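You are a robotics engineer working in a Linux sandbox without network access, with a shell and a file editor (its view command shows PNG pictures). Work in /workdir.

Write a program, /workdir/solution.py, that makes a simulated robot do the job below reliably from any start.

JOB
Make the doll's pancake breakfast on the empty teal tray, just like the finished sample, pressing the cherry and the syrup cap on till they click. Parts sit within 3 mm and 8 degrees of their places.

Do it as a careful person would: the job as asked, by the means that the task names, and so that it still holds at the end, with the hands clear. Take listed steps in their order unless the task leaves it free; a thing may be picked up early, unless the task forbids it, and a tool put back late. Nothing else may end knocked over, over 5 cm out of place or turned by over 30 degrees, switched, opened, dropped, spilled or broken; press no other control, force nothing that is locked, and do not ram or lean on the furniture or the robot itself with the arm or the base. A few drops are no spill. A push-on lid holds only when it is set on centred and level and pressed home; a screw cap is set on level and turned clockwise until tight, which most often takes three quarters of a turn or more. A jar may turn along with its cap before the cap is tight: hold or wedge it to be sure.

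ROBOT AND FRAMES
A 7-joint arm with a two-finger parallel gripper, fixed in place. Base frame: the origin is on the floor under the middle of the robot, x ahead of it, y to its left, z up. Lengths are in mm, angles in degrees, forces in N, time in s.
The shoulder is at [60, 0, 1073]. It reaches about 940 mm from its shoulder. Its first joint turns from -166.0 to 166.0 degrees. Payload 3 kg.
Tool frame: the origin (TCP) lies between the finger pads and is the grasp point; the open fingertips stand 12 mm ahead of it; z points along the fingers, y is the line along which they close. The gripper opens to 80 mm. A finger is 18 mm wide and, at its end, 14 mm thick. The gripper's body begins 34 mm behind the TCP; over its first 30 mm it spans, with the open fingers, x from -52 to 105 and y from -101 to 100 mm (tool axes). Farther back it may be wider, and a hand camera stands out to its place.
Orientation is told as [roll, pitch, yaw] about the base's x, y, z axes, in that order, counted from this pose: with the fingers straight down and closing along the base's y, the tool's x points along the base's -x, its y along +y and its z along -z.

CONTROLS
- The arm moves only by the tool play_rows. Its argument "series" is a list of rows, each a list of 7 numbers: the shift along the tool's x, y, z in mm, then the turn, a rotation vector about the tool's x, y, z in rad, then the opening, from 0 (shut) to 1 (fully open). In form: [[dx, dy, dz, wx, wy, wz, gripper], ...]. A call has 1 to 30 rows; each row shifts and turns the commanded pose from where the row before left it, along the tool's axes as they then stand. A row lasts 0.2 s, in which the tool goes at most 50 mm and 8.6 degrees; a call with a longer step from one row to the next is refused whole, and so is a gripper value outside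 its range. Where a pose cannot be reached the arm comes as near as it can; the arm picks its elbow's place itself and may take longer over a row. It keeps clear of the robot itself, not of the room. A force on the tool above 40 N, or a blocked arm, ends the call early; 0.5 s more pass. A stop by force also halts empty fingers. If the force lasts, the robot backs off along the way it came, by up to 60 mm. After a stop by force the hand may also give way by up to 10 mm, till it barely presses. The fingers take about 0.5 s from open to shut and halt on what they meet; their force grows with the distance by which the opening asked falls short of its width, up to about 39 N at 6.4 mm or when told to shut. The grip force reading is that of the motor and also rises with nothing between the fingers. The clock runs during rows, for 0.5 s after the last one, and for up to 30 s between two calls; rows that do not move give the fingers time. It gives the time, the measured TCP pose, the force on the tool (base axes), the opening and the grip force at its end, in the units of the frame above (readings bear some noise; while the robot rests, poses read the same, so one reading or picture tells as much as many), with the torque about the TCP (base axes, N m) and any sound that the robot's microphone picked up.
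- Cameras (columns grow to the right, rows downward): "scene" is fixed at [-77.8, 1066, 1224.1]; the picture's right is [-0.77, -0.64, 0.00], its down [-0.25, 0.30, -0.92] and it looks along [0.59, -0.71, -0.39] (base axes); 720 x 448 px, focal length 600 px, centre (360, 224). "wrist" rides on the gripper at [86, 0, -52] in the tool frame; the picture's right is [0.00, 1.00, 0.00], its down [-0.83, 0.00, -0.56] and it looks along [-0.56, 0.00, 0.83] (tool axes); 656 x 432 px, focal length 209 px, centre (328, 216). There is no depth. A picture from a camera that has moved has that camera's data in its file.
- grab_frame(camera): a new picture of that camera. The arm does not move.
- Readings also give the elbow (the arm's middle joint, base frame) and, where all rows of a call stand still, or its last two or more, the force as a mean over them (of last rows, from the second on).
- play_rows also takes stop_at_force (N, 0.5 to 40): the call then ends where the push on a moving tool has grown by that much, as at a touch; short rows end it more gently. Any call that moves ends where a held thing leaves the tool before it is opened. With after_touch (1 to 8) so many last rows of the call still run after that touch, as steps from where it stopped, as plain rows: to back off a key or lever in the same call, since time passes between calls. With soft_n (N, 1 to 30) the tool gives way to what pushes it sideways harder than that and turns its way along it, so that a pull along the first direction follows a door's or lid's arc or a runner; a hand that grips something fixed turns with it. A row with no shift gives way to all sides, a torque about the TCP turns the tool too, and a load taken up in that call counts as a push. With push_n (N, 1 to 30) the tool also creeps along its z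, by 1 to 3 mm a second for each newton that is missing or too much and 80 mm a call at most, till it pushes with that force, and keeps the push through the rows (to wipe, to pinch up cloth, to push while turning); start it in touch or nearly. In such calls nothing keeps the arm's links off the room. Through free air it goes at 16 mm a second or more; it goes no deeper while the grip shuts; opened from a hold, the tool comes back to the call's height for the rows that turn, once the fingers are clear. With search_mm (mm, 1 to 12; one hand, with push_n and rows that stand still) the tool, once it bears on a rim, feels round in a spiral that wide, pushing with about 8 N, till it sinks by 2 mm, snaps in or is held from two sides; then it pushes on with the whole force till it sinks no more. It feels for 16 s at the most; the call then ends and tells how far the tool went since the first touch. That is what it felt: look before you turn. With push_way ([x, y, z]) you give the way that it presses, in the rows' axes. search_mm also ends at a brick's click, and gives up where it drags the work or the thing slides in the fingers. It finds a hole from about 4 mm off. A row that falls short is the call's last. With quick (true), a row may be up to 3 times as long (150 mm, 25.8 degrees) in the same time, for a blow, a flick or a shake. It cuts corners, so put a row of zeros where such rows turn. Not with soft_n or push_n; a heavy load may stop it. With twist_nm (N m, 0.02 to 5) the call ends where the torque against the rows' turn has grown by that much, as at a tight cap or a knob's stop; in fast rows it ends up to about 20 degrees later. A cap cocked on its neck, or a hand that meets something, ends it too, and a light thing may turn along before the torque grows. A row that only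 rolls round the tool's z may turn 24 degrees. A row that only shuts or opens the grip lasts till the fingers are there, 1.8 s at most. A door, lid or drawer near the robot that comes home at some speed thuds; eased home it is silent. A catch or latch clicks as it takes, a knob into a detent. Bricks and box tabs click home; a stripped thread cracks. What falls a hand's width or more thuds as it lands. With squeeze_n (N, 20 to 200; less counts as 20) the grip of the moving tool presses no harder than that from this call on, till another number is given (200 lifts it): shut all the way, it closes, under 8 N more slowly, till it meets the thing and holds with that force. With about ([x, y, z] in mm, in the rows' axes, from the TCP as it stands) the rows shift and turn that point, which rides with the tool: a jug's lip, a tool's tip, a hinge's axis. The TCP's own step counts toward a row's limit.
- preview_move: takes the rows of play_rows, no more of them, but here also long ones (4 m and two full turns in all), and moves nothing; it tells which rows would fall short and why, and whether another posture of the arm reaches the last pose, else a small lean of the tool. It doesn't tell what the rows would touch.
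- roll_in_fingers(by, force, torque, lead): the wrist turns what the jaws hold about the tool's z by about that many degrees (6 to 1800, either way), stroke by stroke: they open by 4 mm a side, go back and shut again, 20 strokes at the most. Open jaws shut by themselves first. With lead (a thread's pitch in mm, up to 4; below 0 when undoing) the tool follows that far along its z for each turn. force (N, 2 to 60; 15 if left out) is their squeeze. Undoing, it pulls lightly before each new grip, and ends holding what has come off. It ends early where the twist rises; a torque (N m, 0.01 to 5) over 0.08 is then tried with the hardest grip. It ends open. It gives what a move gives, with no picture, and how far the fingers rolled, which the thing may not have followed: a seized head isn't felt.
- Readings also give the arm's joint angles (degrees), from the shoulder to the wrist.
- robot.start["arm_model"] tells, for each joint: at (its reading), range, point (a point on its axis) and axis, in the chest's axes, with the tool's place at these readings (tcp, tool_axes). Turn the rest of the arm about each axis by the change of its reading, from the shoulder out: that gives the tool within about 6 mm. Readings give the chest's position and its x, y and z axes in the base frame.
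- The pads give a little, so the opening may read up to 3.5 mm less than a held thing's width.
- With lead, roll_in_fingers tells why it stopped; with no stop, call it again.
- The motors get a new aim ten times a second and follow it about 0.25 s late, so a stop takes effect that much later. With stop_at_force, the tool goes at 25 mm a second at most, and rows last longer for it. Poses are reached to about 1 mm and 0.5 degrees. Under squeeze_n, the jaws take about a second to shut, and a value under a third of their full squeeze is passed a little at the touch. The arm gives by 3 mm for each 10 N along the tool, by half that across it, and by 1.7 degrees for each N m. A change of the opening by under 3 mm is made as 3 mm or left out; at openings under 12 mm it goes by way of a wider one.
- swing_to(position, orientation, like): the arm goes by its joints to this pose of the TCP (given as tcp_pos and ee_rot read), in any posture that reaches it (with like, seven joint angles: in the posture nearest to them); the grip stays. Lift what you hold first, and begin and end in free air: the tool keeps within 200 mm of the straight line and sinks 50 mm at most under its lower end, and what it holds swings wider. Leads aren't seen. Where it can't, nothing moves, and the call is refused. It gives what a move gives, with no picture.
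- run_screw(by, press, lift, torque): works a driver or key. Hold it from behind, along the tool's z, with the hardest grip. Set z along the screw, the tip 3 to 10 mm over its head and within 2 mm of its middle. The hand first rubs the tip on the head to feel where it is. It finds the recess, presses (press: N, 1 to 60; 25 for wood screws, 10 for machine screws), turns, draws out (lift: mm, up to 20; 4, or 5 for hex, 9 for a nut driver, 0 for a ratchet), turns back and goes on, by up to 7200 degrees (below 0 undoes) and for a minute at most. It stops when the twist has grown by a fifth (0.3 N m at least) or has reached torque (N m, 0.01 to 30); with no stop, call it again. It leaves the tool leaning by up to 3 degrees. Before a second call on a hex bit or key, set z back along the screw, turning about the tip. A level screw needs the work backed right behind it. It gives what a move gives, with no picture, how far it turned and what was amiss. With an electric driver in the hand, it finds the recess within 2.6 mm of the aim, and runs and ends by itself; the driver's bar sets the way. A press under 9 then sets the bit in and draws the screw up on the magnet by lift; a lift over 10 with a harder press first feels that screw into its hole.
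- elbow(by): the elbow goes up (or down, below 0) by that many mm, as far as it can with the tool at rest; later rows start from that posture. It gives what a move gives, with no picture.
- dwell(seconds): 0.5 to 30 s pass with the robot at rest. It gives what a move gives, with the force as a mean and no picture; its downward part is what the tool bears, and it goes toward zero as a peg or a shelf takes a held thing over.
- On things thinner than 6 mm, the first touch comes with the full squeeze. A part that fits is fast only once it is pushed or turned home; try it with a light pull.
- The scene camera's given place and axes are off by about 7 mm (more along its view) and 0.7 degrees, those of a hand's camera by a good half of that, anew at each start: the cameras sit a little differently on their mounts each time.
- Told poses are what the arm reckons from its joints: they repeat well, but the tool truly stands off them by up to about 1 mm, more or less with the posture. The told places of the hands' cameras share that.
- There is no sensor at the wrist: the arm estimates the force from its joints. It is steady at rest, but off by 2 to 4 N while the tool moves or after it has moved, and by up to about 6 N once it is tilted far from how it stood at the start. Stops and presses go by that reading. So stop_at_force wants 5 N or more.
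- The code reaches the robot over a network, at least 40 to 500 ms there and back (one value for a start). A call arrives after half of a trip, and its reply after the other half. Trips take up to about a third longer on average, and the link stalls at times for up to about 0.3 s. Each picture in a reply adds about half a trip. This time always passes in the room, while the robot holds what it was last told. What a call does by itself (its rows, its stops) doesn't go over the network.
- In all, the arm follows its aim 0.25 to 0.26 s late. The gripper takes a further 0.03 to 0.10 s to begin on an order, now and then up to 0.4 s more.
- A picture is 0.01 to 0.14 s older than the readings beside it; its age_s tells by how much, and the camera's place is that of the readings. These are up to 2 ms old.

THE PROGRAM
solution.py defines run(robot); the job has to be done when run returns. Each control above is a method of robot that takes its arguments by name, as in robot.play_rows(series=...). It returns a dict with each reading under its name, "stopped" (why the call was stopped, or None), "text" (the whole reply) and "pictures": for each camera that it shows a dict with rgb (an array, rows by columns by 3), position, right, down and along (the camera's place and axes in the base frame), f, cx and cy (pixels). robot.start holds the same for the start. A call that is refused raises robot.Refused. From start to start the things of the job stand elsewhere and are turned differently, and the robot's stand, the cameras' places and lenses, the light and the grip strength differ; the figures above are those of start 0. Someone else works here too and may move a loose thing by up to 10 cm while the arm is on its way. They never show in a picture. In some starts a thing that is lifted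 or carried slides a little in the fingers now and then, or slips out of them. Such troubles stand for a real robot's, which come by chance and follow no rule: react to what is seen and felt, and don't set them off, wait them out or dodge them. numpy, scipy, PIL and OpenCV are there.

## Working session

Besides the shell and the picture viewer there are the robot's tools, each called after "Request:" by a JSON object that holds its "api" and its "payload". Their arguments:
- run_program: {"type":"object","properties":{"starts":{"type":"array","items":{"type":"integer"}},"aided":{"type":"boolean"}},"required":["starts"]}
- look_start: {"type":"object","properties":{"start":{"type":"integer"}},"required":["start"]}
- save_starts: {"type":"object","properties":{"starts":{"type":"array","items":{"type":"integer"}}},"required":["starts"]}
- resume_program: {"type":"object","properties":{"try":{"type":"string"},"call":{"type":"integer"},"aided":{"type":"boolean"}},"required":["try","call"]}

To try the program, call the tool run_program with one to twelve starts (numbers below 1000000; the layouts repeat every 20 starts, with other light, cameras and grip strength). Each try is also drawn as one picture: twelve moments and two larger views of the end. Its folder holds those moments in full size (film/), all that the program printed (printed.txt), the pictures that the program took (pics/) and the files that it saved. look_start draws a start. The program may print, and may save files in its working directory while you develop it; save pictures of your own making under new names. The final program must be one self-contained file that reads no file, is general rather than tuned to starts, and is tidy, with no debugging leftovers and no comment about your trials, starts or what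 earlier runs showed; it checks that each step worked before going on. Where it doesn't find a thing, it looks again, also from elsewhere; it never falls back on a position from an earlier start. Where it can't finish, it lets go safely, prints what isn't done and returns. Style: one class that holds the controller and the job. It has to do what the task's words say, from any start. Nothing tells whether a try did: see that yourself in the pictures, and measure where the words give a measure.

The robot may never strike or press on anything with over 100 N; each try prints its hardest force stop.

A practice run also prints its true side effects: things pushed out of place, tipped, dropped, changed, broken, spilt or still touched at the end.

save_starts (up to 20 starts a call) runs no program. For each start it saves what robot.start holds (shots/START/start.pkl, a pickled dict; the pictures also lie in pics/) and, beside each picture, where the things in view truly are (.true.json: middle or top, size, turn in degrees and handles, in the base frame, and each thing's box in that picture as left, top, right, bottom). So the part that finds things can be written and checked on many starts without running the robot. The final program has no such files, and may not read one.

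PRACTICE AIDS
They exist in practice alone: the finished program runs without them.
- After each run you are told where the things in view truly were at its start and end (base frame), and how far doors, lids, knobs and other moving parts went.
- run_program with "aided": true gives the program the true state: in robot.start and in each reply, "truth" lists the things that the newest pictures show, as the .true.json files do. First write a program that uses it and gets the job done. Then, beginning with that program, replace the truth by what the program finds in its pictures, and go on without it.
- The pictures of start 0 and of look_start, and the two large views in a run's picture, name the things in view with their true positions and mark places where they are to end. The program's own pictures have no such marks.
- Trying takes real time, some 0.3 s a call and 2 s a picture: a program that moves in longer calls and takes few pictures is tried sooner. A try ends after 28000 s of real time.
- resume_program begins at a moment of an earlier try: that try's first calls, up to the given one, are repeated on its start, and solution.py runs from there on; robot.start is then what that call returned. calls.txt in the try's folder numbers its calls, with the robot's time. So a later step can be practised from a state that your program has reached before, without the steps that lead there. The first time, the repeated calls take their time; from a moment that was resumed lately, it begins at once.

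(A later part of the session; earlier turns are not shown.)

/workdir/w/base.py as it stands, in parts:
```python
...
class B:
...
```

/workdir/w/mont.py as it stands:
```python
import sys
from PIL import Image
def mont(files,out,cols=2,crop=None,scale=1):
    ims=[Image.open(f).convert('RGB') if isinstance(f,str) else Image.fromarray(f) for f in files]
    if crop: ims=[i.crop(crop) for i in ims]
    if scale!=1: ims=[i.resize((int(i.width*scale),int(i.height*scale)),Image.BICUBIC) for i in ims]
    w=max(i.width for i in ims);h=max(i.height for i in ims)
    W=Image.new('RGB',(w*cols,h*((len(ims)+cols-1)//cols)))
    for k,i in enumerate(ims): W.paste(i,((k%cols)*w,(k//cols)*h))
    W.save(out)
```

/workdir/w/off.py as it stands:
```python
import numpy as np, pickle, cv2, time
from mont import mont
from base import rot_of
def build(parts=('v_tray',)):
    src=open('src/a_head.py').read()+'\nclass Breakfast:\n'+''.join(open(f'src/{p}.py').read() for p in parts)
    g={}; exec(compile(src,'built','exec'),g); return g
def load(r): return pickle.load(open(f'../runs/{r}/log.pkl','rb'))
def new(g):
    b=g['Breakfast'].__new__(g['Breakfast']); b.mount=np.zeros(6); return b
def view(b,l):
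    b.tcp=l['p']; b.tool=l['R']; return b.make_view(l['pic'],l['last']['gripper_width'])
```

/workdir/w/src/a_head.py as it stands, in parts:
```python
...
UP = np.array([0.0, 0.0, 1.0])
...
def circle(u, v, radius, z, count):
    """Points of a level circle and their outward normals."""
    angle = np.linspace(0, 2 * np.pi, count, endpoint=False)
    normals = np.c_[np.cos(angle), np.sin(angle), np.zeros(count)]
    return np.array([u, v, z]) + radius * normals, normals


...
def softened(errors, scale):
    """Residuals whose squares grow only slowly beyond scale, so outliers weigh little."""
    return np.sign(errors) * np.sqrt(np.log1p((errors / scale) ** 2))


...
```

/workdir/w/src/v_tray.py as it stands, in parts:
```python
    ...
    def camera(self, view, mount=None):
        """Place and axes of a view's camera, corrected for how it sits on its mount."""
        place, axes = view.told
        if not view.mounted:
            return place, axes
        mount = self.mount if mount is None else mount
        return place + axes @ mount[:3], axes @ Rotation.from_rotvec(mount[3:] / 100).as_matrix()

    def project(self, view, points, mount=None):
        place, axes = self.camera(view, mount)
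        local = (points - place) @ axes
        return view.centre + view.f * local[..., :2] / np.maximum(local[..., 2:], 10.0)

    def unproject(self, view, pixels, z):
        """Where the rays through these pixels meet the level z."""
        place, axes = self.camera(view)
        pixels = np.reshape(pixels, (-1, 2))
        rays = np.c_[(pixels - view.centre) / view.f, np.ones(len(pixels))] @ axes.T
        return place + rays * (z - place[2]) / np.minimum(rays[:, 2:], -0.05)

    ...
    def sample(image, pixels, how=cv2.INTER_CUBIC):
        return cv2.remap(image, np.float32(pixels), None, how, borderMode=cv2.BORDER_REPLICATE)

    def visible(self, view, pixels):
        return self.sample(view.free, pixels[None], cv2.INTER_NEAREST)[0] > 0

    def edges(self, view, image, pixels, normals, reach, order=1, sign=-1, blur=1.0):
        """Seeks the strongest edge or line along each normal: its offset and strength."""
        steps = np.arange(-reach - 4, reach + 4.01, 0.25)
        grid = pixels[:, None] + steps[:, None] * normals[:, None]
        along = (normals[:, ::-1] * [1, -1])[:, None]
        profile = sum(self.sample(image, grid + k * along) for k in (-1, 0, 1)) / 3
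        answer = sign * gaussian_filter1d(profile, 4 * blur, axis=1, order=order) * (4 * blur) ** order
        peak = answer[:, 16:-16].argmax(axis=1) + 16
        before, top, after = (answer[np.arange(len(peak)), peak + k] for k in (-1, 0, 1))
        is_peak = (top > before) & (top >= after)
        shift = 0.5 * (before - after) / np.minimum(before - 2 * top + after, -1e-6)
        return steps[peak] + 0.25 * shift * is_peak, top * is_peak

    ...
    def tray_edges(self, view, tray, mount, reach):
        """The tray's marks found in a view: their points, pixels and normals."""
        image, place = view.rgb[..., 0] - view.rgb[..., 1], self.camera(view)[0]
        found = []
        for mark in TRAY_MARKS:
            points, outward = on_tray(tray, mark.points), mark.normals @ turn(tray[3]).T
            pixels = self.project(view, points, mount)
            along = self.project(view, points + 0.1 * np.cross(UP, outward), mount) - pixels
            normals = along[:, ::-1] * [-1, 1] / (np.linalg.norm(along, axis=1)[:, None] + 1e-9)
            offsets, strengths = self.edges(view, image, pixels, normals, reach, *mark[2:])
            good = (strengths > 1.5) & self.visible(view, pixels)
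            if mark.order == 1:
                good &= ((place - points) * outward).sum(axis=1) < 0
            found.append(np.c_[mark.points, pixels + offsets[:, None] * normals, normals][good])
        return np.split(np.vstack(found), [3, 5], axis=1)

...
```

View /workdir/w/a.png

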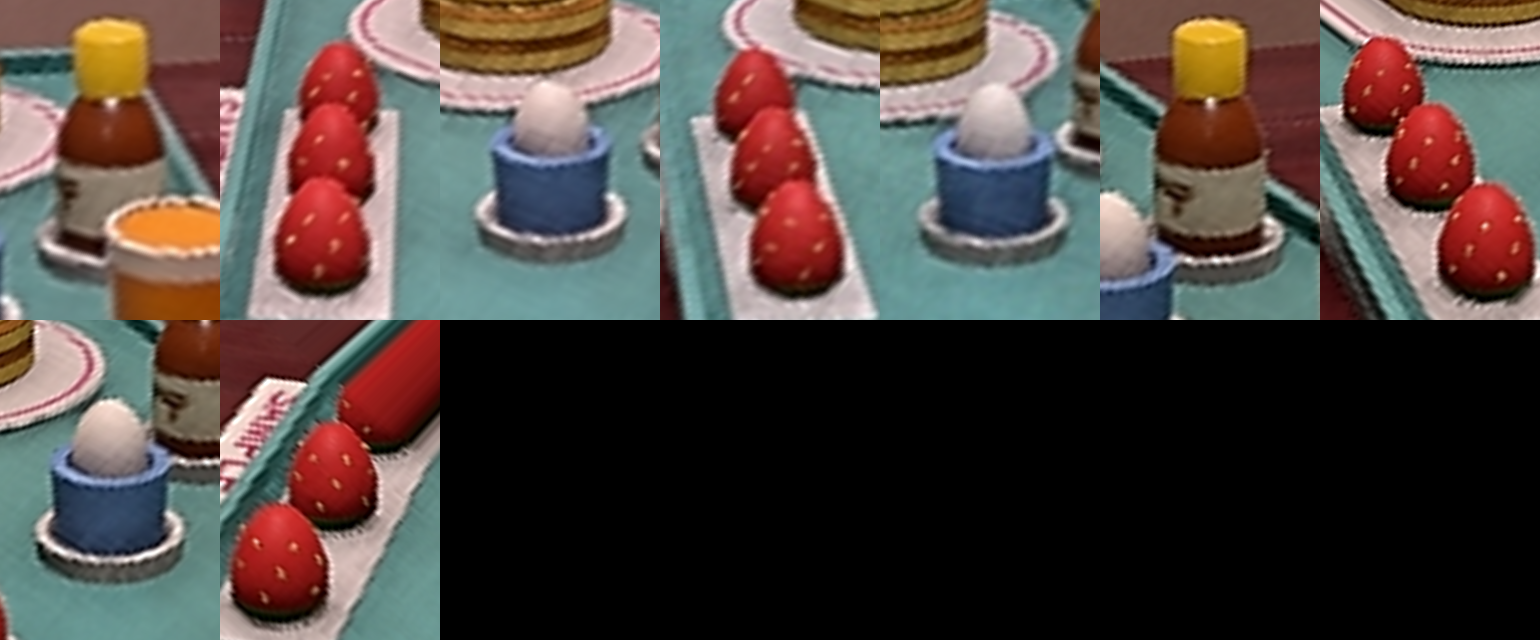

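```bash
cd /workdir/w; cat > src/v_fit.py <<'E'

    # ------------------------------------------------------------------ the parts

    def outline(self, view, kind, foot, axes=np.eye(3), count=48):
        """A part's outline in a view: its points (from the foot), pixels and outward normals."""
        points = np.vstack([circle(0, 0, r, z, 40)[0] for z, r in kind.profile]) @ axes.T
        pixels = self.project(view, foot + points)
        hull = cv2.convexHull(np.float32(pixels), returnPoints=False)[:, 0]
        hull = np.r_[hull, hull[0]]
        run = np.r_[0, np.cumsum(np.linalg.norm(np.diff(pixels[hull], axis=0), axis=1))]
        stations = np.linspace(0, run[-1], count, endpoint=False)
        points = np.column_stack([np.interp(stations, run, column) for column in points[hull].T])
        pixels = self.project(view, foot + points)
        along = np.roll(pixels, -1, axis=0) - np.roll(pixels, 1, axis=0)
        return points, pixels, along[:, ::-1] * [1, -1] / (np.linalg.norm(along, axis=1)[:, None] + 1e-9)

    def part_edges(self, view, kind, foot, axes, reach):
        """The outline's points found in a view, their pixels and normals, and how many could show."""
        points, pixels, normals = self.outline(view, kind, foot, axes)
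        image = view.rgb @ np.float32(kind.channel)
        offsets, strengths = self.edges(view, image, pixels, normals, reach)
        shown = self.visible(view, pixels)
        good = shown & (strengths > max(1.0, 0.15 * np.percentile(strengths, 80)))
        return points[good], (pixels + offsets[:, None] * normals)[good], normals[good], shown.sum()

    def fit_part(self, views, kind, foot, axes=np.eye(3), spread=(20, 20, 0.5), reaches=(5, 3, 2)):
        """Fits a part's foot to its outlines; also tells what share of them then matches."""
        guess = np.array(foot, float)

        def errors(trial):
            return np.concatenate([((self.project(view, trial + points) - pixels) * normals).sum(axis=1)
                                   for view, (points, pixels, normals, _) in zip(views, found)])

        for reach in reaches:
            found = [self.part_edges(view, kind, foot, axes, reach) for view in views]
            foot = foot + least_squares(lambda change: np.r_[
                softened(errors(foot + change), reach / 4), (foot + change - guess) / spread],
                np.zeros(3), max_nfev=10).x
        found = [self.part_edges(view, kind, foot, axes, 4) for view in views]
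        return foot, (np.abs(errors(foot)) < 0.9).sum() / max(30, sum(edges[3] for edges in found))
E
cat > t6.py <<'E'
from off import *
from types import SimpleNamespace as NS
from scipy.optimize import least_squares
g=build(('v_tray','v_fit')); np.set_printoptions(precision=2,suppress=True,linewidth=170)
cal=pickle.load(open('cal7.pkl','rb'))
K={'large foam pancake':([(8,23.7)],(-.7,1,0)),'medium foam pancake':([(8,19.7)],(-.7,1,0)),'small foam pancake':([(8,15.7)],(-.7,1,0)),
'foam cream swirl':([(10,12.5)],(-.3,1,0)),'toy strawberry':([(1.5,7),(4,8.7),(7,9),(11,8),(15,6.3),(18.5,4),(20.5,1)],(.5,-1,0)),
'doll egg cup':([(0,10.5),(20,12)],(0,-1,1)),'toy egg':([(0,3),(3,6.3),(6,7.6),(9,8),(13,7.5),(17,5.8),(20,3.6),(22,.5)],(-.3,1,0)),
'toy juice tumbler':([(0,10.5),(33,12)],(0,1,-.8)),'toy syrup bottle':([(0,11),(22,11),(28,9),(33,5.5)],(0,1,-1)),
'toy cherry':([(0,4.5),(3,7.7),(7,9),(11,8),(14,5.5),(16,1)],(.5,-1,0))}
D={k:[] for k in K}
for r,(mo,tr) in cal.items():
    L=load(f'007_start{r}'); b=new(g); b.mount=mo
    V=[view(b,l) for l in L[1:9]]; T=L[0]['start']['truth'][1:]
    for l in L[9:]:
        if l['tag'].startswith('pre'):
            v=view(b,l); 
            t=min([t for t in T if t['name']==l['tag'][4:]],key=lambda t:np.linalg.norm(t['centre'][:2]-l['p'][:2]))
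            c=np.r_[t['centre'][:2],tr[2]]
            vs=[v]
            for w in V:
                d=c-b.camera(w)[0]; px=b.project(w,c)
                if np.linalg.norm(d[:2])<1.1*-d[2] and 25<px[0]<630 and 25<px[1]<250: vs.append(w)
            if len(vs)>1: D[t['name']].append((b,vs,c))
pickle.dump({k:[(b.mount,vs,c) for b,vs,c in d[:0]] for k,d in D.items()},open('/dev/null','wb'))
for name,(prof,ch) in K.items():
    prof=np.array(prof,float); p0=prof.copy()
    for it in range(4):
        kind=NS(profile=prof,channel=ch); obs=[]; E=[];S=[]
        for b,vs,c in D[name]:
            f,s=b.fit_part(vs,kind,c,spread=(20,20,.05)); E.append(f-c); S.append(s)
            for v in vs: obs.append((b,v,f,b.part_edges(v,kind,f,np.eye(3),2.5)))
        if it==3: break
        def res(x):
            pr=prof+x.reshape(-1,2); out=[((pr-p0)*3).ravel()]
            for b,v,f,(P,px,n,_) in obs:
                rad=np.linalg.norm(P[:,:2],axis=1)+1e-9
                dz=np.interp(P[:,2],prof[:,0],x[0::2]); dr=np.interp(P[:,2],prof[:,0],x[1::2])
                Q=P+np.c_[P[:,:2]/rad[:,None]*dr[:,None],dz]
                out.append(g['softened'](((b.project(v,f+Q)-px)*n).sum(1),.5))
            return np.concatenate(out)
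        prof=prof+least_squares(res,np.zeros(prof.size),max_nfev=6).x.reshape(-1,2)
    E=np.array(E); print(name,len(E),prof.round(1).tolist(),'err',E.mean(0),E.std(0),'supp',np.mean(S).round(2),np.min(S).round(2))
E
time python t6.py
```

```text
large foam pancake 7 [[8.4, 23.2]] err [0.06 0.07 0.  ] [0.27 0.56 0.02] supp 1.0 1.0
medium foam pancake 8 [[8.3, 19.2]] err [0.45 0.2  0.01] [0.47 0.3  0.04] supp 1.0 0.99
small foam pancake 11 [[8.5, 15.1]] err [0.09 0.17 0.01] [0.49 0.5  0.04] supp 0.99 0.95
foam cream swirl 7 [[7.4, 13.4]] err [ 0.18  0.09 -0.02] [0.27 0.27 0.04] supp 0.94 0.89
toy strawberry 20 [[2.4, 6.1], [4.5, 8.3], [6.9, 8.6], [10.6, 7.8], [15.3, 6.1], [18.6, 4.0], [20.5, 1.0]] err [0.21 0.08 0.  ] [0.46 0.44 0.04] supp 0.78 0.69
doll egg cup 7 [[0.6, 10.8], [20.3, 12.4]] err [ 0.15 -0.02  0.  ] [0.46 0.65 0.02] supp 0.92 0.88
toy egg 6 [[0.0, 3.0], [3.5, 6.8], [6.1, 7.4], [8.9, 7.9], [13.4, 7.6], [17.7, 6.1], [20.3, 4.1], [22.0, 0.5]] err [-0.21  0.18  0.01] [0.51 0.55 0.03] supp 0.9 0.84
toy juice tumbler 8 [[1.0, 10.9], [34.4, 12.6]] err [0.23 0.08 0.03] [0.33 0.46 0.02] supp 0.76 0.52
toy syrup bottle 4 [[1.0, 10.8], [21.6, 11.7], [28.5, 10.2], [34.2, 7.2]] err [-0.28  0.12  0.02] [0.35 0.43 0.01] supp 0.61 0.51
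toy cherry 2 [[0.0, 4.5], [3.3, 7.3], [7.1, 8.3], [11.3, 7.6], [13.9, 5.4], [16.0, 1.0]] err [ 0.23 -0.2   0.  ] [0.15 0.21 0.08] supp 0.86 0.8
real	0m14.166s
user	0m15.099s
sys	0m0.634s
```

```bash
cd /workdir/w; cat > t7.py <<'E'
from off import *
from types import SimpleNamespace as NS
g=build(('v_tray','v_fit')); np.set_printoptions(precision=2,suppress=True,linewidth=170)
cal=pickle.load(open('cal7.pkl','rb'))
K={'large foam pancake':([(8.3,23.2)],(-.7,1,0)),'medium foam pancake':([(8.3,19.2)],(-.7,1,0)),'small foam pancake':([(8.3,15.2)],(-.7,1,0)),
'foam cream swirl':([(2,13),(10,13)],(-.3,1,0)),'toy strawberry':([(2.4,6.2),(4.5,8.3),(7,8.7),(11,7.8),(15,6.2),(18.5,4),(20.5,1)],(.5,-1,0)),
'doll egg cup':([(0.5,10.8),(20,12.3)],(0,-1,1)),'toy egg':([(0,3),(3.5,6.8),(6,7.5),(9,7.9),(13,7.6),(17.5,6.1),(20.3,4),(22,.5)],(-.3,1,0)),
'toy juice tumbler':([(0,10.8),(33.5,12.3)],(-.15,1,-.5)),'toy syrup bottle':([(0,11),(22,11.3),(28,10),(34,7)],(0,1,-1)),
'toy cherry':([(0,4.5),(3,7.3),(7,8.4),(11,7.7),(14,5.4),(16,1)],(.5,-1,0))}
out={k:[] for k in K}; out['table']=[]
for r,(mo,tr) in cal.items():
    L=load(f'007_start{r}'); b=new(g); b.mount=mo
    V=[view(b,l) for l in L[1:9]]; T=L[0]['start']['truth'][1:]
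    ring=g['on_tray'](tr,g['rectangle'](-135,135,-90,90,0,5)[0]); pl=g['on_tray'](tr,g['circle'](-55,0,30,13,40)[0])
    def col(P):
        c=[]
        for v in V:
            px=b.project(v,P); c.append(b.sample(v.rgb,px[None])[0][b.visible(v,px)])
        return np.vstack(c)
    c=col(ring); tab=np.median(np.log((c[:,1:]+3)/(c[:,:1]+3)),0); w=col(pl)
    print(r,np.median(c,0),tab,np.median(w,0),np.median(np.log((w[:,1:]+3)/(w[:,:1]+3)),0))
    for v in V[:4]+[view(b,l) for l in L[9:] if l['tag'].startswith('pre')]:
        s=cv2.GaussianBlur(v.rgb,(0,0),.8); tint=np.log((s[...,1:]+3)/(s[...,:1]+3))-tab
        for t in T:
            c=np.r_[t['centre'][:2],tr[2]]; d=c-b.camera(v)[0]; px=b.project(v,c)
            if not(np.linalg.norm(d[:2])<1.1*-d[2] and 25<px[0]<630 and 25<px[1]<250): continue
            kind=NS(profile=K[t['name']][0],channel=K[t['name']][1])
            P,px,n=b.outline(v,kind,c); m=cv2.fillConvexPoly(np.zeros_like(v.free),np.int32(px-1.5*n+.5),1)>0
            out[t['name']].append(np.r_[np.median(tint[m],0),np.median(s[m][:,0])])
            px=px+6*n; out['table'].append(np.r_[np.median(b.sample(tint,px[None])[0],0),np.median(b.sample(s,px[None])[0][:,0])])
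im=np.full((700,900,3),255,'uint8'); cols=[(200,180,0)]*3+[(120,120,120),(255,0,0),(0,0,255),(0,180,180),(255,130,0),(120,60,0),(200,0,200),(0,0,0)]
for (k,o),c in list(zip(out.items(),cols))[::-1]:
    o=np.array(o); print(k,len(o),np.percentile(o,[2,50,98],axis=0).T.round(2).tolist())
    for a,bb,_ in o: cv2.circle(im,(int(450+a*220),int(280-bb*130)),2,c,-1)
mont([im],'a.png',1,scale=.8)
E
time python t7.py
```

```text
1 [97.06 39.98 42.9 ] [-0.86 -0.8 ] [192.65 165.01 162.8 ] [-0.15 -0.17]
2 [92.8  36.94 37.26] [-0.88   nan] [178.31 152.82 146.17] [-0.14 -0.19]
3 [120.96  48.24  49.6 ] [-0.88 -0.87] [228.89 192.96 184.99] [-0.17 -0.21]
4 [97.92 42.3  44.95] [-0.79 -0.75] [177.91 159.92 158.3 ] [-0.1  -0.12]
7 [80.21 34.09 37.74] [-0.81 -0.74] [163.46 152.04 153.45] [-0.08 -0.07]
8 [115.59  50.02  52.49] [-0.8  -0.77] [228.94 197.29 194.49] [-0.15 -0.16]
14 [88.65 36.48 39.32] [-0.85 -0.78] [180.73 157.32 156.27] [-0.13 -0.14]
18 [100.3   40.02  37.74] [-0.88 -0.94] [204.36 177.7  165.23] [-0.13 -0.21]
table 446 [[-0.44, -0.06, 0.54], [nan, nan, nan], [18.86, 61.83, 142.5]]/workdir/w/t7.py:20: RuntimeWarning: invalid value encountered in log
  c=col(ring); tab=np.median(np.log((c[:,1:]+3)/(c[:,:1]+3)),0); w=col(pl)
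Traceback (most recent call last):
  File "/workdir/w/t7.py", line 34, in <module>
    for a,bb,_ in o: cv2.circle(im,(int(450+a*220),int(280-bb*130)),2,c,-1)
                                                   ~~~^^^^^^^^^^^^
ValueError: cannot convert float NaN to integer

real	0m2.034s
user	0m2.012s
sys	0m0.149s
```

View /workdir/w/a.png

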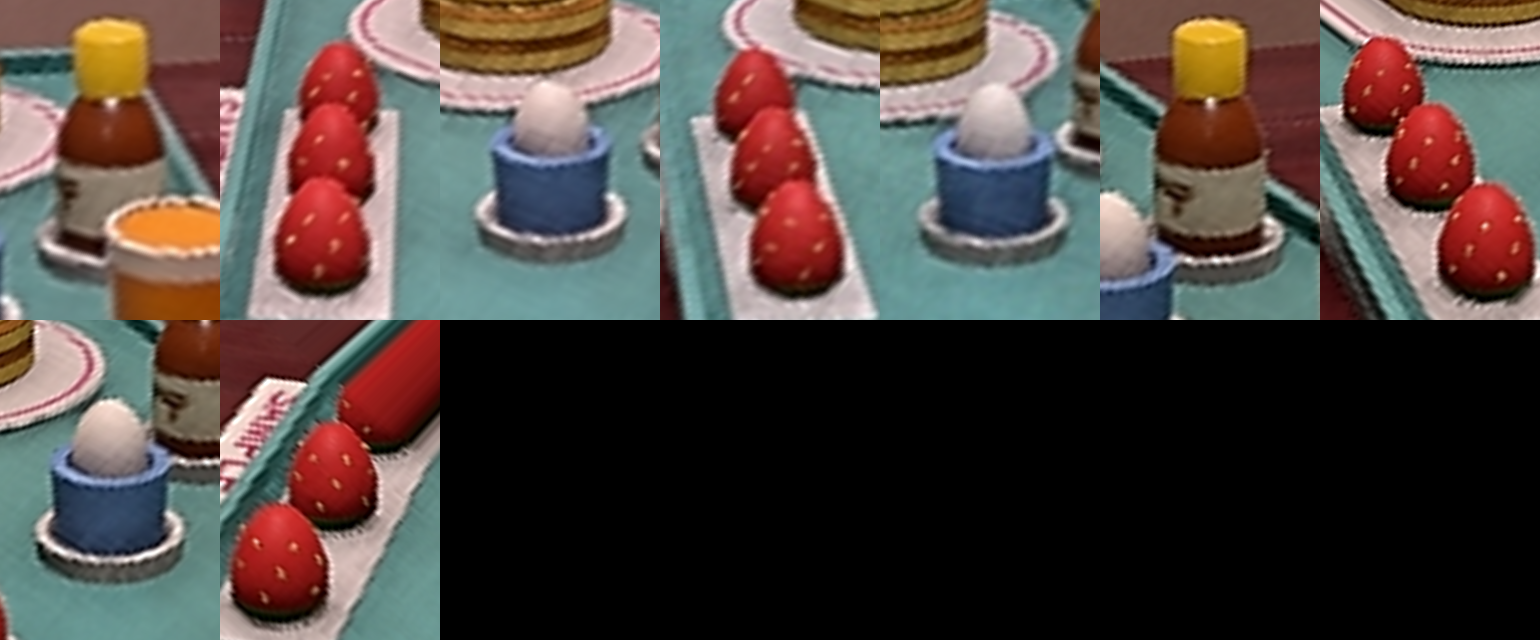

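```bash
cd /workdir/w; python - <<'E'
s=open('t7.py').read()
s=s.replace("c.append(b.sample(v.rgb,px[None])[0]","c.append(b.sample(v.rgb,px[None],cv2.INTER_LINEAR)[0]")
s=s.replace("    print(r,np.median(c,0),tab","    gain=np.float32(200/np.median(w,0)); tab=0\n    if 0: print(r,np.median(c,0),tab")
s=s.replace("cv2.GaussianBlur(v.rgb,","cv2.GaussianBlur(v.rgb*gain,").replace("int(450+a*220),int(280-bb*130)","int(560+a*260),int(200-bb*150)")
open('t7.py','w').write(s)
E
python t7.py
```

```text
table 446 [[-1.19, -0.8, -0.18], [-1.58, -0.86, -0.11], [22.71, 63.86, 142.24]]
toy cherry 15 [[-2.1, -1.96, -1.62], [-1.93, -1.67, -1.34], [59.11, 88.98, 153.02]]
toy syrup bottle 31 [[-1.38, -1.11, -0.81], [-2.38, -1.87, -1.48], [48.55, 69.17, 108.04]]
toy juice tumbler 36 [[-0.96, -0.59, -0.24], [-2.95, -2.43, -0.83], [87.93, 124.45, 250.84]]
toy egg 27 [[-0.18, -0.08, -0.01], [-0.28, -0.15, -0.04], [94.02, 138.36, 203.42]]
doll egg cup 32 [[0.23, 0.28, 0.32], [0.58, 0.68, 0.83], [17.68, 35.24, 86.55]]
toy strawberry 111 [[-2.27, -1.85, -1.27], [-2.44, -1.99, -1.39], [78.54, 117.09, 191.19]]
foam cream swirl 33 [[-0.09, -0.03, 0.14], [-0.17, -0.06, 0.15], [119.84, 159.25, 269.28]]
small foam pancake 62 [[-0.26, -0.13, 0.09], [-1.42, -0.9, -0.52], [117.27, 186.01, 276.88]]
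medium foam pancake 56 [[-0.25, -0.14, 0.06], [-1.39, -0.94, -0.54], [121.69, 177.48, 276.0]]
large foam pancake 43 [[-0.25, -0.14, 0.09], [-1.42, -0.94, -0.5], [120.74, 172.35, 280.46]]
```

View /workdir/w/a.png

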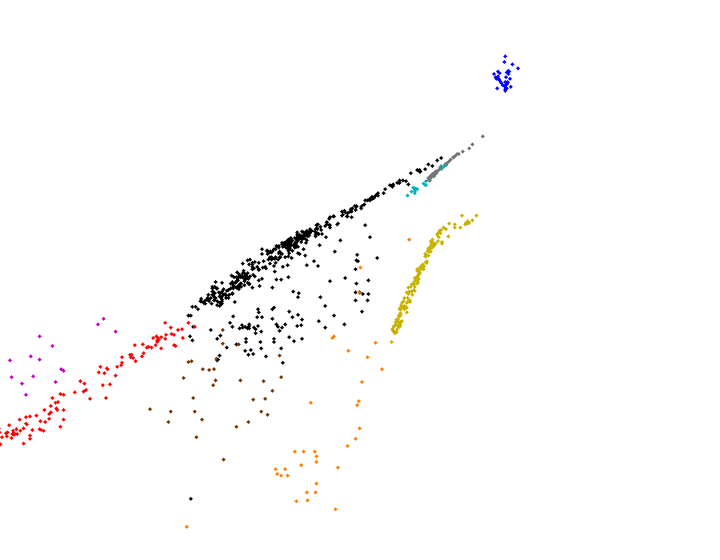

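```bash
cd /workdir/w; cat > src/b_kinds.py <<'E'

# A kind of part. profile: the (height, radius) pairs of the outline that shows in channel,
# a mix of red, green and blue. tint: the ranges of log(green / red) and log(green / blue).
# tip: how far above its foot the fingertips grip it.
Kind = namedtuple("Kind", "name radius height profile channel tint tip soft")
YELLOW, WHITE = ((-0.4, 0.2), (0.35, 1.6)), ((-0.3, 0.25), (-0.15, 0.25))
LARGE = Kind("large pancake", 26, 8, ((8, 23.2),), (-0.7, 1, 0), YELLOW, 0, True)
MEDIUM = Kind("medium pancake", 22, 8, ((8, 19.2),), (-0.7, 1, 0), YELLOW, 0, True)
SMALL = Kind("small pancake", 18, 8, ((8, 15.2),), (-0.7, 1, 0), YELLOW, 0, True)
CREAM = Kind("cream", 13.5, 10, ((4, 13.2), (9, 13.2)), (-0.3, 1, 0), WHITE, 0, True)
CHERRY = Kind("cherry", 9, 16, ((0, 4.5), (3, 7.3), (7, 8.4), (11, 7.7), (14, 5.4), (16, 1)),
              (0.5, -1, 0), ((-2.6, -1.15), (-0.7, -0.08)), 2, False)
STRAWBERRY = Kind("strawberry", 9, 20.5,
                  ((2.4, 6.2), (4.5, 8.3), (7, 8.7), (11, 7.8), (15, 6.2), (18.5, 4), (20.5, 1)),
                  (0.5, -1, 0), ((-2.6, -1.1), (-0.05, 0.55)), 5.5, False)
CUP = Kind("egg cup", 12, 20, ((0.5, 10.8), (20, 12.3)), (0, -1, 1), ((0.05, 0.6), (-0.8, -0.2)), 8, False)
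EGG = Kind("egg", 8, 22, ((0, 3), (3.5, 6.8), (6, 7.5), (9, 7.9), (13, 7.6), (17.5, 6.1), (20.3, 4), (22, 0.5)),
           (-0.3, 1, 0), WHITE, 7.5, False)
TUMBLER = Kind("tumbler", 12, 33, ((0, 10.8), (33.5, 12.3)), (-0.15, 1, -0.5), ((-1.0, -0.15), (0.4, 2.6)), 12, False)
BOTTLE = Kind("syrup bottle", 11, 43, ((0, 11), (22, 11.3), (28, 10), (34, 7)),
              (0, 1, -1), ((-1.5, -0.45), (0.25, 1.4)), 9, False)
CAP = Kind("syrup cap", 6.5, 12, ((0, 6.5), (11, 6.5), (12, 5.5)), (0, 1, -1), ((-0.45, 0.15), (0.7, 3.2)), 3, False)
KINDS = (LARGE, MEDIUM, SMALL, CREAM, CHERRY, STRAWBERRY, CUP, EGG, TUMBLER, BOTTLE, CAP)
E
cat > src/v_det.py <<'E'

    def off_tint(self, view, kind, foot, axes=np.eye(3)):
        """How far the colour within a part's outline is from that of its kind."""
        pixels = self.outline(view, kind, foot, axes, 16)[1]
        middle = pixels.mean(axis=0)
        inner = middle + np.array([0.3, 0.5, 0.7])[:, None, None] * (pixels - middle)
        red, green, blue = self.sample(view.rgb, inner, cv2.INTER_LINEAR).mean(axis=(0, 1)) + 3
        tint, (low, high) = np.log([green / red, green / blue]), np.transpose(kind.tint)
        return np.maximum(0, np.maximum(low - tint, tint - high)).sum()

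    def blobs(self, view, kind, level):
        """Places on a level at which a patch of about a kind's size stands out in its channel."""
        place, cell = self.camera(view)[0], 2.0
        span = np.arange(-1, 1, cell / (1.3 * (place[2] - level))) * 1.3 * (place[2] - level)
        z, radius = np.mean(kind.profile, axis=0)[0], np.max(kind.profile, axis=0)[1]
        grid = np.dstack([*np.meshgrid(span + place[0], span + place[1]), np.full((len(span),) * 2, level + z)])
        pixels = self.project(view, grid)
        rgb = self.sample(view.rgb, pixels, cv2.INTER_LINEAR)
        image = rgb @ np.float32(kind.channel)
        inner, outer, light = (cv2.GaussianBlur(layer, (0, 0), share * radius / cell) for layer, share in
                               ((image, 0.55), (image, 0.9), (rgb.mean(axis=2), 1.0)))
        answer = (inner - outer) / (light + 10)
        peaks = (answer == cv2.dilate(answer, np.ones((5, 5)))) & (answer > 0.02)
        peaks &= self.sample(view.free, pixels, cv2.INTER_NEAREST) > 0
        return grid[peaks] - z * UP

    def detect(self, view, level, kinds=KINDS):
        """The parts that a view shows upright on a level: (score, kind, foot), the best first."""
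        found = []
        for kind in kinds:
            for foot in self.blobs(view, kind, level):
                if self.off_tint(view, kind, foot) < 0.25:
                    foot, share = self.fit_part([view], kind, foot, spread=(8, 8, 0.1), reaches=(4, 2))
                    found.append((share - 2 * self.off_tint(view, kind, foot), kind, foot))
        kept = []
        for score, kind, foot in sorted(found, key=lambda item: -item[0]):
            if score > 0.45 and all(np.linalg.norm(foot - other[2]) > other[1].radius + 4 for other in kept):
                kept.append((score, kind, foot))
        return kept
E
sed -i "s#open('src/a_head.py').read()+#open('src/a_head.py').read()+open('src/b_kinds.py').read()+#" off.py
cat >> off.py <<'E'
NAMES={'large foam pancake':'LARGE','medium foam pancake':'MEDIUM','small foam pancake':'SMALL','foam cream swirl':'CREAM','toy strawberry':'STRAWBERRY','doll egg cup':'CUP','toy egg':'EGG','toy juice tumbler':'TUMBLER','toy syrup bottle':'BOTTLE','toy cherry':'CHERRY'}
def gain_of(g,b,V,tr):
    pl=g['on_tray'](tr,g['circle'](-55,0,30,13,40)[0]); c=[]
    for v in V:
        px=b.project(v,pl); c.append(b.sample(v.rgb,px[None],cv2.INTER_LINEAR)[0][b.visible(v,px)])
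    return np.float32(200/np.median(np.vstack(c),0))
E
cat > t8.py <<'E'
from off import *
from collections import defaultdict
g=build(('v_tray','v_fit','v_det')); np.set_printoptions(precision=2,suppress=True,linewidth=170)
cal=pickle.load(open('cal7.pkl','rb'))
hit=defaultdict(list); bad=defaultdict(list); t0=time.time(); nv=0
for r,(mo,tr) in cal.items():
    L=load(f'007_start{r}'); b=new(g); b.mount=mo
    V=[view(b,l) for l in L[1:9]]; T=L[0]['start']['truth'][1:]; gain=gain_of(g,b,V,tr)
    for vi,v in enumerate(V[:4]+[view(b,L[9])]):
        v.rgb*=gain; D=b.detect(v,tr[2]); nv+=1
        for t in T:
            c=np.r_[t['centre'][:2],tr[2]]; d=c-b.camera(v)[0]; kind=g[NAMES[t['name']]]
            m=[x for x in D if np.linalg.norm(x[2]-c)<6 and x[1] is kind]
            D=[x for x in D if not any(x is y for y in m)]
            if np.linalg.norm(d[:2])<1.1*-d[2] and b.visible(v,b.outline(v,kind,c)[1]).all():
                hit[kind.name].append(m[0][0] if m else 0)
                if not m: print('miss',r,vi,kind.name,b.project(v,c).round(),b.fit_part([v],kind,c)[1].round(2),b.off_tint(v,kind,c).round(2), min([99]+[np.linalg.norm(x-c) for x in b.blobs(v,kind,tr[2])]).__round__(1))
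        for s,k,f in D:
            uv=g['in_tray'](tr,f)
            if abs(uv[0])<115 and abs(uv[1])<70: continue
            if -480<uv[0]<-200 and -80<uv[1]<120: continue
            bad[k.name].append((r,vi,round(s,2),*uv[:2].round().astype(int).tolist()))
print((time.time()-t0)/nv)
for k,h in hit.items(): print(k,len(h),np.percentile(h,[0,10,50]))
for k,h in bad.items(): print(k,str(h).replace('np.float64','').replace(' ',''))
E
python t8.py
```

```text
miss 1 2 egg cup [152. 176.] 0.94 0.0 10.3
miss 1 2 tumbler [511. 120.] 0.52 0.0 15.9
miss 2 2 tumbler [335. 307.] 0.42 0.0 18.5
miss 2 3 tumbler [480. 225.] 0.46 0.0 16.4
miss 3 0 strawberry [210. 259.] 0.54 0.0 7.4
miss 3 1 tumbler [ 81. 106.] 0.56 0.0 15.0
miss 3 2 tumbler [270. 167.] 0.52 0.0 5.9
miss 3 3 tumbler [429. 105.] 0.5 0.0 9.8
miss 3 4 small pancake [197. 169.] 1.0 0.0 4.5
miss 4 3 strawberry [510. 108.] 0.67 0.0 5.3
miss 4 3 tumbler [407. 186.] 0.73 0.0 9.3
miss 4 4 syrup bottle [227. 208.] 0.6 0.0 8.5
miss 7 2 tumbler [353. 290.] 0.46 0.0 17.5
miss 7 2 syrup bottle [144. 209.] 0.69 0.0 8.5
miss 7 3 tumbler [524. 212.] 0.4 0.0 19.8
miss 7 3 syrup bottle [293. 176.] 0.81 0.0 5.8
miss 7 4 egg [219. 205.] 0.92 0.0 6.9
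miss 8 0 egg [142. 122.] 0.85 0.0 4.8
miss 8 1 syrup bottle [136. 193.] 0.73 0.0 7.6
miss 8 2 tumbler [171. 258.] 0.71 0.0 14.3
miss 8 3 tumbler [301. 208.] 0.79 0.0 7.3
miss 14 1 tumbler [194.  67.] 0.46 0.0 9.9
miss 14 2 tumbler [353.  97.] 0.65 0.0 4.3
miss 14 4 egg cup [158.  57.] 0.88 0.0 8.4
miss 18 1 tumbler [236. 147.] 0.46 0.0 9.4
miss 18 1 syrup bottle [167. 248.] 0.67 0.0 10.2
miss 18 2 strawberry [557.  63.] 0.73 0.0 5.2
miss 18 2 syrup bottle [357. 283.] 0.46 0.0 6.8
2.5976585745811462
large pancake 32 [1. 1. 1.]
medium pancake 29 [1. 1. 1.]
cream 19 [0.48 0.56 0.71]
cherry 11 [0.69 0.71 0.83]
small pancake 30 [0. 1. 1.]
strawberry 59 [0.   0.6  0.77]
egg 17 [0.   0.28 0.81]
tumbler 17 [0. 0. 0.]
egg cup 16 [0.   0.36 0.9 ]
syrup bottle 16 [0.   0.   0.55]
egg [(1,0,(0.52),-313,-83),(1,0,(0.46),-292,-204),(1,1,(0.58),10,-121),(1,1,(0.47),-138,146),(1,1,(0.46),97,-204),(1,1,(0.46),22,-106),(1,3,(0.48),267,-78),(1,3,(0.46),389,157),(2,0,(0.52),-188,-110),(2,0,(0.52),-175,-93),(2,1,(0.5),35,-240),(2,2,(0.5),165,-235),(2,2,(0.46),407,-204),(2,3,(0.62),291,-234),(3,0,(0.54),-135,140),(3,1,(0.48),26,-109),(3,1,(0.48),-315,-103),(3,3,(0.56),351,179),(3,3,(0.46),538,-195),(4,0,(0.59),-133,149),(4,2,(0.5),442,-229),(4,2,(0.46),289,-201),(4,3,(0.48),542,-203),(4,3,(0.46),271,-71),(7,0,(0.56),-306,-103),(7,0,(0.52),-179,-92),(7,0,(0.48),-165,-86),(7,0,(0.48),-266,-103),(7,1,(0.46),-242,-92),(7,3,(0.54),389,-203),(7,3,(0.54),385,153),(7,3,(0.52),296,-108),(8,2,(0.48),318,-214),(8,2,(0.47),505,-223),(8,2,(0.46),363,-217),(8,3,(0.52),308,-114),(8,3,(0.48),660,-230),(8,3,(0.46),556,-224),(14,0,(0.52),-158,134),(14,1,(0.54),31,-108),(14,3,(0.46),332,-245),(18,0,(0.56),-200,-252),(18,0,(0.5),-133,147),(18,1,(0.46),-180,-204),(18,2,(0.5),255,-203),(18,2,(0.48),276,-204),(18,3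,(0.48),247,-146)]
cream [(1,0,(0.48),-161,-108),(1,2,(0.57),394,42),(4,1,(0.48),32,-101),(7,0,(0.46),-336,-202),(7,0,(0.46),-483,-143),(7,1,(0.45),182,-208),(14,3,(0.52),547,-196),(18,3,(0.5),663,-209)]
syrup cap [(1,2,(1.0),282,-153),(1,3,(1.0),281,-153),(2,2,(1.0),421,-123),(2,2,(0.46),283,79),(2,3,(1.0),421,-122),(2,4,(0.58),421,-123),(3,1,(0.54),275,-135),(3,2,(1.0),272,-134),(3,3,(1.0),270,-134),(4,1,(1.0),55,-161),(4,2,(1.0),54,-161),(7,1,(1.0),227,-32),(7,2,(0.77),227,-32),(7,3,(0.85),226,-32),(8,1,(0.96),217,-166),(8,2,(1.0),215,-167),(8,4,(0.77),215,-167),(14,1,(1.0),141,24),(14,2,(1.0),139,24),(14,3,(0.83),138,24),(18,1,(0.98),194,17),(18,2,(0.9),193,18),(18,3,(0.88),192,18),(18,4,(0.67),193,17)]
medium pancake [(1,2,(0.5),282,30),(2,2,(0.53),342,-45)]
syrup bottle [(2,2,(0.5),269,58),(3,2,(0.58),233,-115),(4,2,(0.58),465,-31),(4,3,(0.54),281,-46),(7,2,(0.48),385,-119),(8,3,(0.54),400,-93),(14,2,(0.65),135,-164),(18,1,(0.58),152,43),(18,3,(0.48),142,44)]
cherry [(2,2,(0.45),426,-71),(2,3,(0.65),543,14),(7,2,(0.5),343,-56),(7,2,(0.46),364,-50),(7,3,(0.52),486,81),(14,3,(0.49),461,89)]
strawberry [(3,0,(0.92),-261,-85),(3,0,(0.85),-336,-90),(3,0,(0.71),-299,-87),(3,1,(0.58),-270,-85),(3,1,(0.58),-346,-90),(3,1,(0.56),-309,-88),(7,0,(0.75),-290,-95),(7,0,(0.73),-251,-96),(7,0,(0.71),-329,-96),(7,1,(0.67),-335,-96),(7,1,(0.54),-260,-96),(7,1,(0.46),-298,-96)]
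small pancake [(3,1,(0.75),263,-113),(3,3,(0.83),215,-114),(4,1,(0.63),317,-40),(7,2,(0.78),191,75),(18,1,(0.46),102,-97)]
tumbler [(18,2,(0.48),148,32)]
```

```bash
cd /workdir/w; python - <<'E'
s=open('src/b_kinds.py').read()
s=s.replace('((0, 10.8), (33.5, 12.3)), (-0.15, 1, -0.5), ((-1.0, -0.15), (0.4, 2.6))','((31, 12.2), (33.3, 12.3)), (-0.3, 1, 0), ((-0.9, -0.15), (0.4, 2.4))')
open('src/b_kinds.py','w').write(s)
s=open('src/v_det.py').read()
s=s.replace("        return grid[peaks] - z * UP\n","        self.ans=answer[peaks]\n        return grid[peaks] - z * UP\n")
open('src/v_det.py','w').write(s)
E
cat > t9.py <<'E'
from off import *
from collections import defaultdict
g=build(('v_tray','v_fit','v_det')); np.set_printoptions(precision=3,suppress=True,linewidth=170)
cal=pickle.load(open('cal7.pkl','rb'))
hit=defaultdict(list); bad=defaultdict(list); dist=defaultdict(list); sup=defaultdict(list)
for r,(mo,tr) in cal.items():
    L=load(f'007_start{r}'); b=new(g); b.mount=mo
    V=[view(b,l) for l in L[1:9]]; T=L[0]['start']['truth'][1:]; gain=gain_of(g,b,V,tr)
    for vi,v in enumerate(V[:4]+[view(b,L[9])]):
        v.rgb*=gain
        for name,kn in NAMES.items():
            kind=g[kn]; B=b.blobs(v,kind,tr[2]); A=b.ans; used=np.zeros(len(B),bool)
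            for t in T:
                c=np.r_[t['centre'][:2],tr[2]]; d=c-b.camera(v)[0]; dd=np.linalg.norm(B-c,axis=1); used|=dd<30
                if t['name']==name and np.linalg.norm(d[:2])<1.1*-d[2] and b.visible(v,b.outline(v,kind,c)[1]).all():
                    hit[kn].append(A[dd.argmin()]); dist[kn].append(dd.min()); sup[kn].append(b.fit_part([v],kind,c)[1])
            for f,a in zip(B[~used],A[~used]):
                if b.off_tint(v,kind,f)<.25: bad[kn].append(a)
for k,h in hit.items(): print(k,np.percentile(h,[0,10,50]),'dist',np.percentile(dist[k],[50,90,100]).round(1),'sup',np.percentile(sup[k],[0,10,50]),'bad',len(bad[k])//40,np.percentile(bad[k]+[0],[50,90,99]))
E
python t9.py
```

```text
LARGE [0.083 0.124 0.167] dist [2.  4.8 6. ] sup [1. 1. 1.] bad 1 [0.065 0.121 0.172]
MEDIUM [0.05  0.071 0.181] dist [3.2 5.2 7.4] sup [1. 1. 1.] bad 1 [0.072 0.128 0.171]
CREAM [0.212 0.281 0.34 ] dist [1.5 2.3 5.3] sup [0.562 0.579 0.688] bad 31 [0.072 0.158 0.24 ]
CHERRY [0.099 0.139 0.16 ] dist [1.9 4.1 5. ] sup [0.729 0.729 0.896] bad 21 [0.032 0.127 0.302]
SMALL [0.086 0.127 0.184] dist [1.9 3.1 4.5] sup [1. 1. 1.] bad 2 [0.065 0.151 0.197]
STRAWBERRY [0.123 0.148 0.192] dist [1.7 5.2 7.4] sup [0.521 0.621 0.771] bad 25 [0.038 0.174 0.373]
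EGG [0.166 0.285 0.333] dist [4.5 6.7 8.1] sup [0.458 0.679 0.854] bad 72 [0.061 0.136 0.224]
TUMBLER [0.123 0.147 0.188] dist [3.3 5.  5.4] sup [0.5   0.596 0.833] bad 2 [0.191 0.328 0.378]
CUP [0.115 0.125 0.141] dist [ 4.5  9.1 10.3] sup [0.729 0.781 0.938] bad 1 [0.076 0.132 0.21 ]
BOTTLE [0.071 0.078 0.135] dist [ 6.6  8.5 10.2] sup [0.458 0.542 0.677] bad 2 [0.14  0.459 0.551]
```

```bash
cd /workdir/w; python - <<'E'
s=open('src/b_kinds.py').read()
s=s.replace('((4, 13.2), (9, 13.2)), (-0.3, 1, 0)','((7, 13.3),), (-0.15, 0.5, 0)').replace('(-0.3, 1, 0), WHITE','(-0.15, 0.5, 0), WHITE').replace('(-0.7, 1, 0)','(-1, 1.4, 0)').replace('(0, 1, -1), ((-1.5','(0, 1.3, -1.3), ((-1.5').replace('(0, 1, -1), ((-0.45','(0, 0.5, -0.5), ((-0.45')
open('src/b_kinds.py','w').write(s)
s=open('src/v_tray.py').read()
s=s.replace("def edges(self, view, image,","def edges(self, view, channel,").replace("sum(self.sample(image, grid + k * along) for k in (-1, 0, 1)) / 3","sum(self.sample(view.rgb, grid + k * along) for k in (-1, 0, 1)) @ np.divide(channel, 3)")
s=s.replace("        image, place = view.rgb[..., 0] - view.rgb[..., 1], self.camera(view)[0]\n        found = []","        place, found = self.camera(view)[0], []").replace("self.edges(view, image, pixels","self.edges(view, (1, -1, 0), pixels")
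open('src/v_tray.py','w').write(s)
s=open('src/v_fit.py').read()
s=s.replace("        image = view.rgb @ np.float32(kind.channel)\n","").replace("self.edges(view, image,","self.edges(view, kind.channel,").replace("self.part_edges(view, kind, foot, axes, 4)","self.part_edges(view, kind, foot, axes, 3)")
open('src/v_fit.py','w').write(s)
s=open('src/v_det.py').read()
s=s.replace("answer > 0.02","answer > 0.06").replace("        self.ans=answer[peaks]\n","")
s=s.replace('''    def detect(''','''    def settle(self, view, kind, foot, axes=np.eye(3)):
        """Shifts a part over its level to where its outline best follows the picture's edges."""
        _, pixels, normals = self.outline(view, kind, foot, axes, 32)
        shifts = np.mgrid[-12:13, -12:13].reshape(2, -1).T
        inner, outer = (self.sample(view.rgb, shifts[:, None] + pixels + way * normals, cv2.INTER_LINEAR)
                        for way in (-1.2, 1.2))
        drop = (inner - outer) @ kind.channel
        best = shifts[(np.sign(drop) * np.sqrt(np.abs(drop))).sum(axis=1).argmax()]
        middle = axes[:, 2] * np.mean(kind.profile, axis=0)[0]
        return self.unproject(view, self.project(view, foot + middle) + best, (foot + middle)[2])[0] - middle

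    def detect(''')
s=s.replace('''                if self.off_tint(view, kind, foot) < 0.25:
                    foot, share = self.fit_part([view], kind, foot, spread=(8, 8, 0.1), reaches=(4, 2))''','''                foot = self.settle(view, kind, foot)
                if self.off_tint(view, kind, foot) < 0.2:
                    foot, share = self.fit_part([view], kind, foot, spread=(4, 4, 0.1), reaches=(2,))''').replace("score > 0.45","score > 0.5")
open('src/v_det.py','w').write(s)
E
python t8.py
```

```text
miss 1 1 egg [279. 165.] 0.46 0.0 2.3
miss 1 1 tumbler [337. 137.] 0.79 0.0 5.4
miss 3 2 tumbler [270. 167.] 0.6 0.0 5.0
miss 3 3 tumbler [429. 105.] 0.75 0.0 1.4
miss 4 4 syrup bottle [227. 208.] 0.65 0.0 8.5
miss 7 2 syrup bottle [144. 209.] 0.71 0.0 8.5
miss 14 4 strawberry [235. 232.] 0.54 0.0 1.1
miss 18 1 syrup bottle [167. 248.] 0.67 0.0 10.2
miss 18 2 tumbler [407. 168.] 0.5 0.0 4.6
miss 18 2 syrup bottle [357. 283.] 0.46 0.0 6.8
0.8870886504650116
large pancake 32 [1. 1. 1.]
medium pancake 29 [1. 1. 1.]
cream 19 [0.85 0.94 1.  ]
cherry 11 [0.71 0.72 0.92]
small pancake 30 [1. 1. 1.]
strawberry 59 [0.   0.65 0.79]
egg 17 [0.   0.68 0.88]
tumbler 17 [0.   0.   0.83]
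egg cup 16 [0.62 0.76 0.94]
syrup bottle 16 [0.   0.   0.64]
cream [(1,0,(0.56),-359,-108),(1,1,(0.52),-355,-108),(3,0,(0.56),-358,-123)]
egg [(1,0,(0.52),-313,-83),(4,0,(0.57),-133,149),(7,0,(0.58),-306,-103),(8,0,(0.54),-331,-83),(18,0,(0.52),-133,147)]
syrup cap [(1,1,(0.8),282,-153),(1,2,(1.0),282,-153),(1,3,(1.0),281,-153),(2,2,(1.0),421,-123),(2,3,(1.0),421,-122),(3,1,(0.7),272,-135),(3,2,(1.0),272,-134),(3,3,(1.0),270,-134),(4,1,(1.0),55,-161),(4,2,(1.0),54,-161),(7,1,(1.0),227,-32),(7,2,(0.71),227,-32),(7,3,(0.85),226,-32),(8,1,(0.98),217,-166),(8,2,(1.0),215,-167),(8,4,(0.79),215,-167),(14,1,(1.0),141,24),(14,2,(1.0),139,24),(14,3,(0.85),138,24),(18,1,(0.98),194,17),(18,2,(0.92),193,18),(18,3,(0.9),193,18),(18,4,(0.69),193,18)]
syrup bottle [(1,1,(0.73),-9,-135),(3,2,(0.58),233,-115),(18,1,(0.6),152,43)]
small pancake [(1,2,(0.79),-34,-135),(2,3,(0.8),258,78),(3,1,(1.0),263,-114),(3,3,(1.0),216,-114),(4,1,(0.67),324,-38),(7,1,(0.93),215,74),(7,2,(0.74),191,75),(7,3,(0.69),169,75),(8,2,(1.0),428,-89),(18,3,(0.63),57,-95)]
tumbler [(2,0,(0.54),37,-141),(3,3,(0.54),315,2),(4,3,(0.52),444,-44),(14,1,(0.6),273,10),(14,2,(0.83),290,11),(18,0,(0.52),-147,231),(18,1,(0.73),140,30),(18,2,(0.76),268,21)]
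medium pancake [(2,2,(0.53),342,-44)]
strawberry [(3,0,(0.96),-261,-85),(3,0,(0.73),-299,-87),(3,0,(0.73),-337,-89),(3,1,(0.73),-312,-87),(3,1,(0.71),-274,-84),(3,1,(0.6),-350,-89),(7,0,(0.73),-251,-96),(7,0,(0.69),-329,-96),(7,0,(0.67),-290,-95),(7,1,(0.71),-265,-95),(7,1,(0.71),-303,-95),(7,1,(0.67),-335,-96)]
```

```bash
cd /workdir/w; python - <<'E'
s=open('src/v_det.py').read()
s=s[:s.index('    def detect(')]+'''    def shows(self, view, kind, foot):
        """Whether a view looks at a part's place steeply enough, and past the hand."""
        ray = foot - self.camera(view)[0]
        return (np.linalg.norm(ray[:2]) < -1.35 * ray[2]
                and self.visible(view, self.outline(view, kind, foot, count=16)[1]).mean() > 0.7)

    def rate(self, views, kind, foot, axes=np.eye(3), z_spread=0.3):
        """Fits a part to the views that show its place; the score is near 1 if it is there."""
        views = [view for view in views if self.shows(view, kind, foot)]
        if not views:
            return foot, 0.0
        foot, share = self.fit_part(views, kind, foot, axes, (5, 5, z_spread), (3, 2))
        return foot, share - 2 * np.mean([self.off_tint(view, kind, foot, axes) for view in views])

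    def detect(self, views, level, kinds=KINDS):
        """The parts that the views show upright on a level, the surest first."""
        found = []
        for kind in kinds:
            tried = []
            for view in views:
                for foot in self.blobs(view, kind, level):
                    foot = self.settle(view, kind, foot)
                    if self.off_tint(view, kind, foot) > 0.2 or any(
                            np.linalg.norm(foot - other) < 2.5 for other in tried):
                        continue
                    foot, score = self.rate(views, kind, foot)
                    tried.append(foot)
                    if len(views) > 1 and sum(self.shows(other, kind, foot) for other in views) < 2:
                        score -= 0.25
                    found.append(SimpleNamespace(kind=kind, foot=foot, score=score))
        kept = []
        for part in sorted(found, key=lambda part: -part.score):
            if part.score > 0.45 and all(np.linalg.norm(part.foot - other.foot)
                                         > 0.8 * (part.kind.radius + other.kind.radius) for other in kept):
                kept.append(part)
        return kept
'''
open('src/v_det.py','w').write(s)
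E
cat > t8.py <<'E'
from off import *
from collections import defaultdict
g=build(('v_tray','v_fit','v_det')); np.set_printoptions(precision=2,suppress=True,linewidth=170)
cal=pickle.load(open('cal7.pkl','rb'))
hit=defaultdict(list); bad=defaultdict(list); t0=time.time(); nv=0
for r,(mo,tr) in cal.items():
    L=load(f'007_start{r}'); b=new(g); b.mount=mo
    V=[view(b,l) for l in L[1:9]]; T=L[0]['start']['truth'][1:]; gain=gain_of(g,b,V,tr)
    for v in V: v.rgb*=gain
    D=b.detect(V,tr[2]); nv+=1
    for t in T:
            c=np.r_[t['centre'][:2],tr[2]]; kind=g[NAMES[t['name']]]
            m=[x for x in D if np.linalg.norm(x.foot-c)<6 and x.kind is kind]
            D=[x for x in D if not any(x is y for y in m)]
            hit[kind.name].append(m[0].score if m else 0)
            if not m: print('miss',r,kind.name,b.rate(V,kind,c)[1],sum(b.shows(v,kind,c) for v in V),g['in_tray'](tr,c).round())
    for x in D:
            uv=g['in_tray'](tr,x.foot)
            if abs(uv[0])<115 and abs(uv[1])<70: continue
            bad[x.kind.name].append((r,round(x.score,2),*uv[:2].round().astype(int).tolist()))
print((time.time()-t0)/nv)
for k,h in hit.items(): print(k,len(h),np.percentile(h,[0,10,50]))
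for k,h in bad.items(): print(k,str(h).replace('np.float64','').replace(' ',''))
E
python t8.py
```

```text
miss 1 syrup bottle 0.6875 1 [387.  35.   0.]
miss 2 syrup bottle 0.5833333333333334 1 [445.  -4.   0.]
miss 3 syrup bottle 0.5625 1 [312.  15.   0.]
miss 4 egg cup 0.0 0 [317.  62.   0.]
12.692576617002487
large pancake 16 [0.75 0.87 1.  ]
medium pancake 16 [0.75 0.75 1.  ]
small pancake 16 [0.75 0.75 1.  ]
cream 8 [0.91 0.93 0.96]
strawberry 24 [0.65 0.67 0.76]
egg cup 8 [0.   0.59 0.88]
egg 8 [0.56 0.69 0.85]
tumbler 8 [0.74 0.75 0.8 ]
syrup bottle 8 [0.   0.   0.61]
cherry 8 [0.48 0.58 0.8 ]
syrup cap [(1,(1.0),281,-153),(2,(1.0),421,-122),(3,(0.93),271,-134),(4,(0.9),55,-161),(7,(0.85),226,-32),(8,(0.95),215,-166),(14,(0.95),140,23),(18,(0.9),193,17)]
strawberry [(1,(0.46),-336,-75),(3,(0.5),-337,-89),(3,(0.46),-299,-87),(7,(0.46),-328,-96),(8,(0.46),-317,-44),(14,(0.52),-314,-38),(14,(0.48),-354,-38),(18,(0.75),-323,-32),(18,(0.71),-285,-27)]
tumbler [(1,(0.46),382,22)]
egg cup [(4,(0.48),-295,29),(14,(0.55),-315,11)]
```

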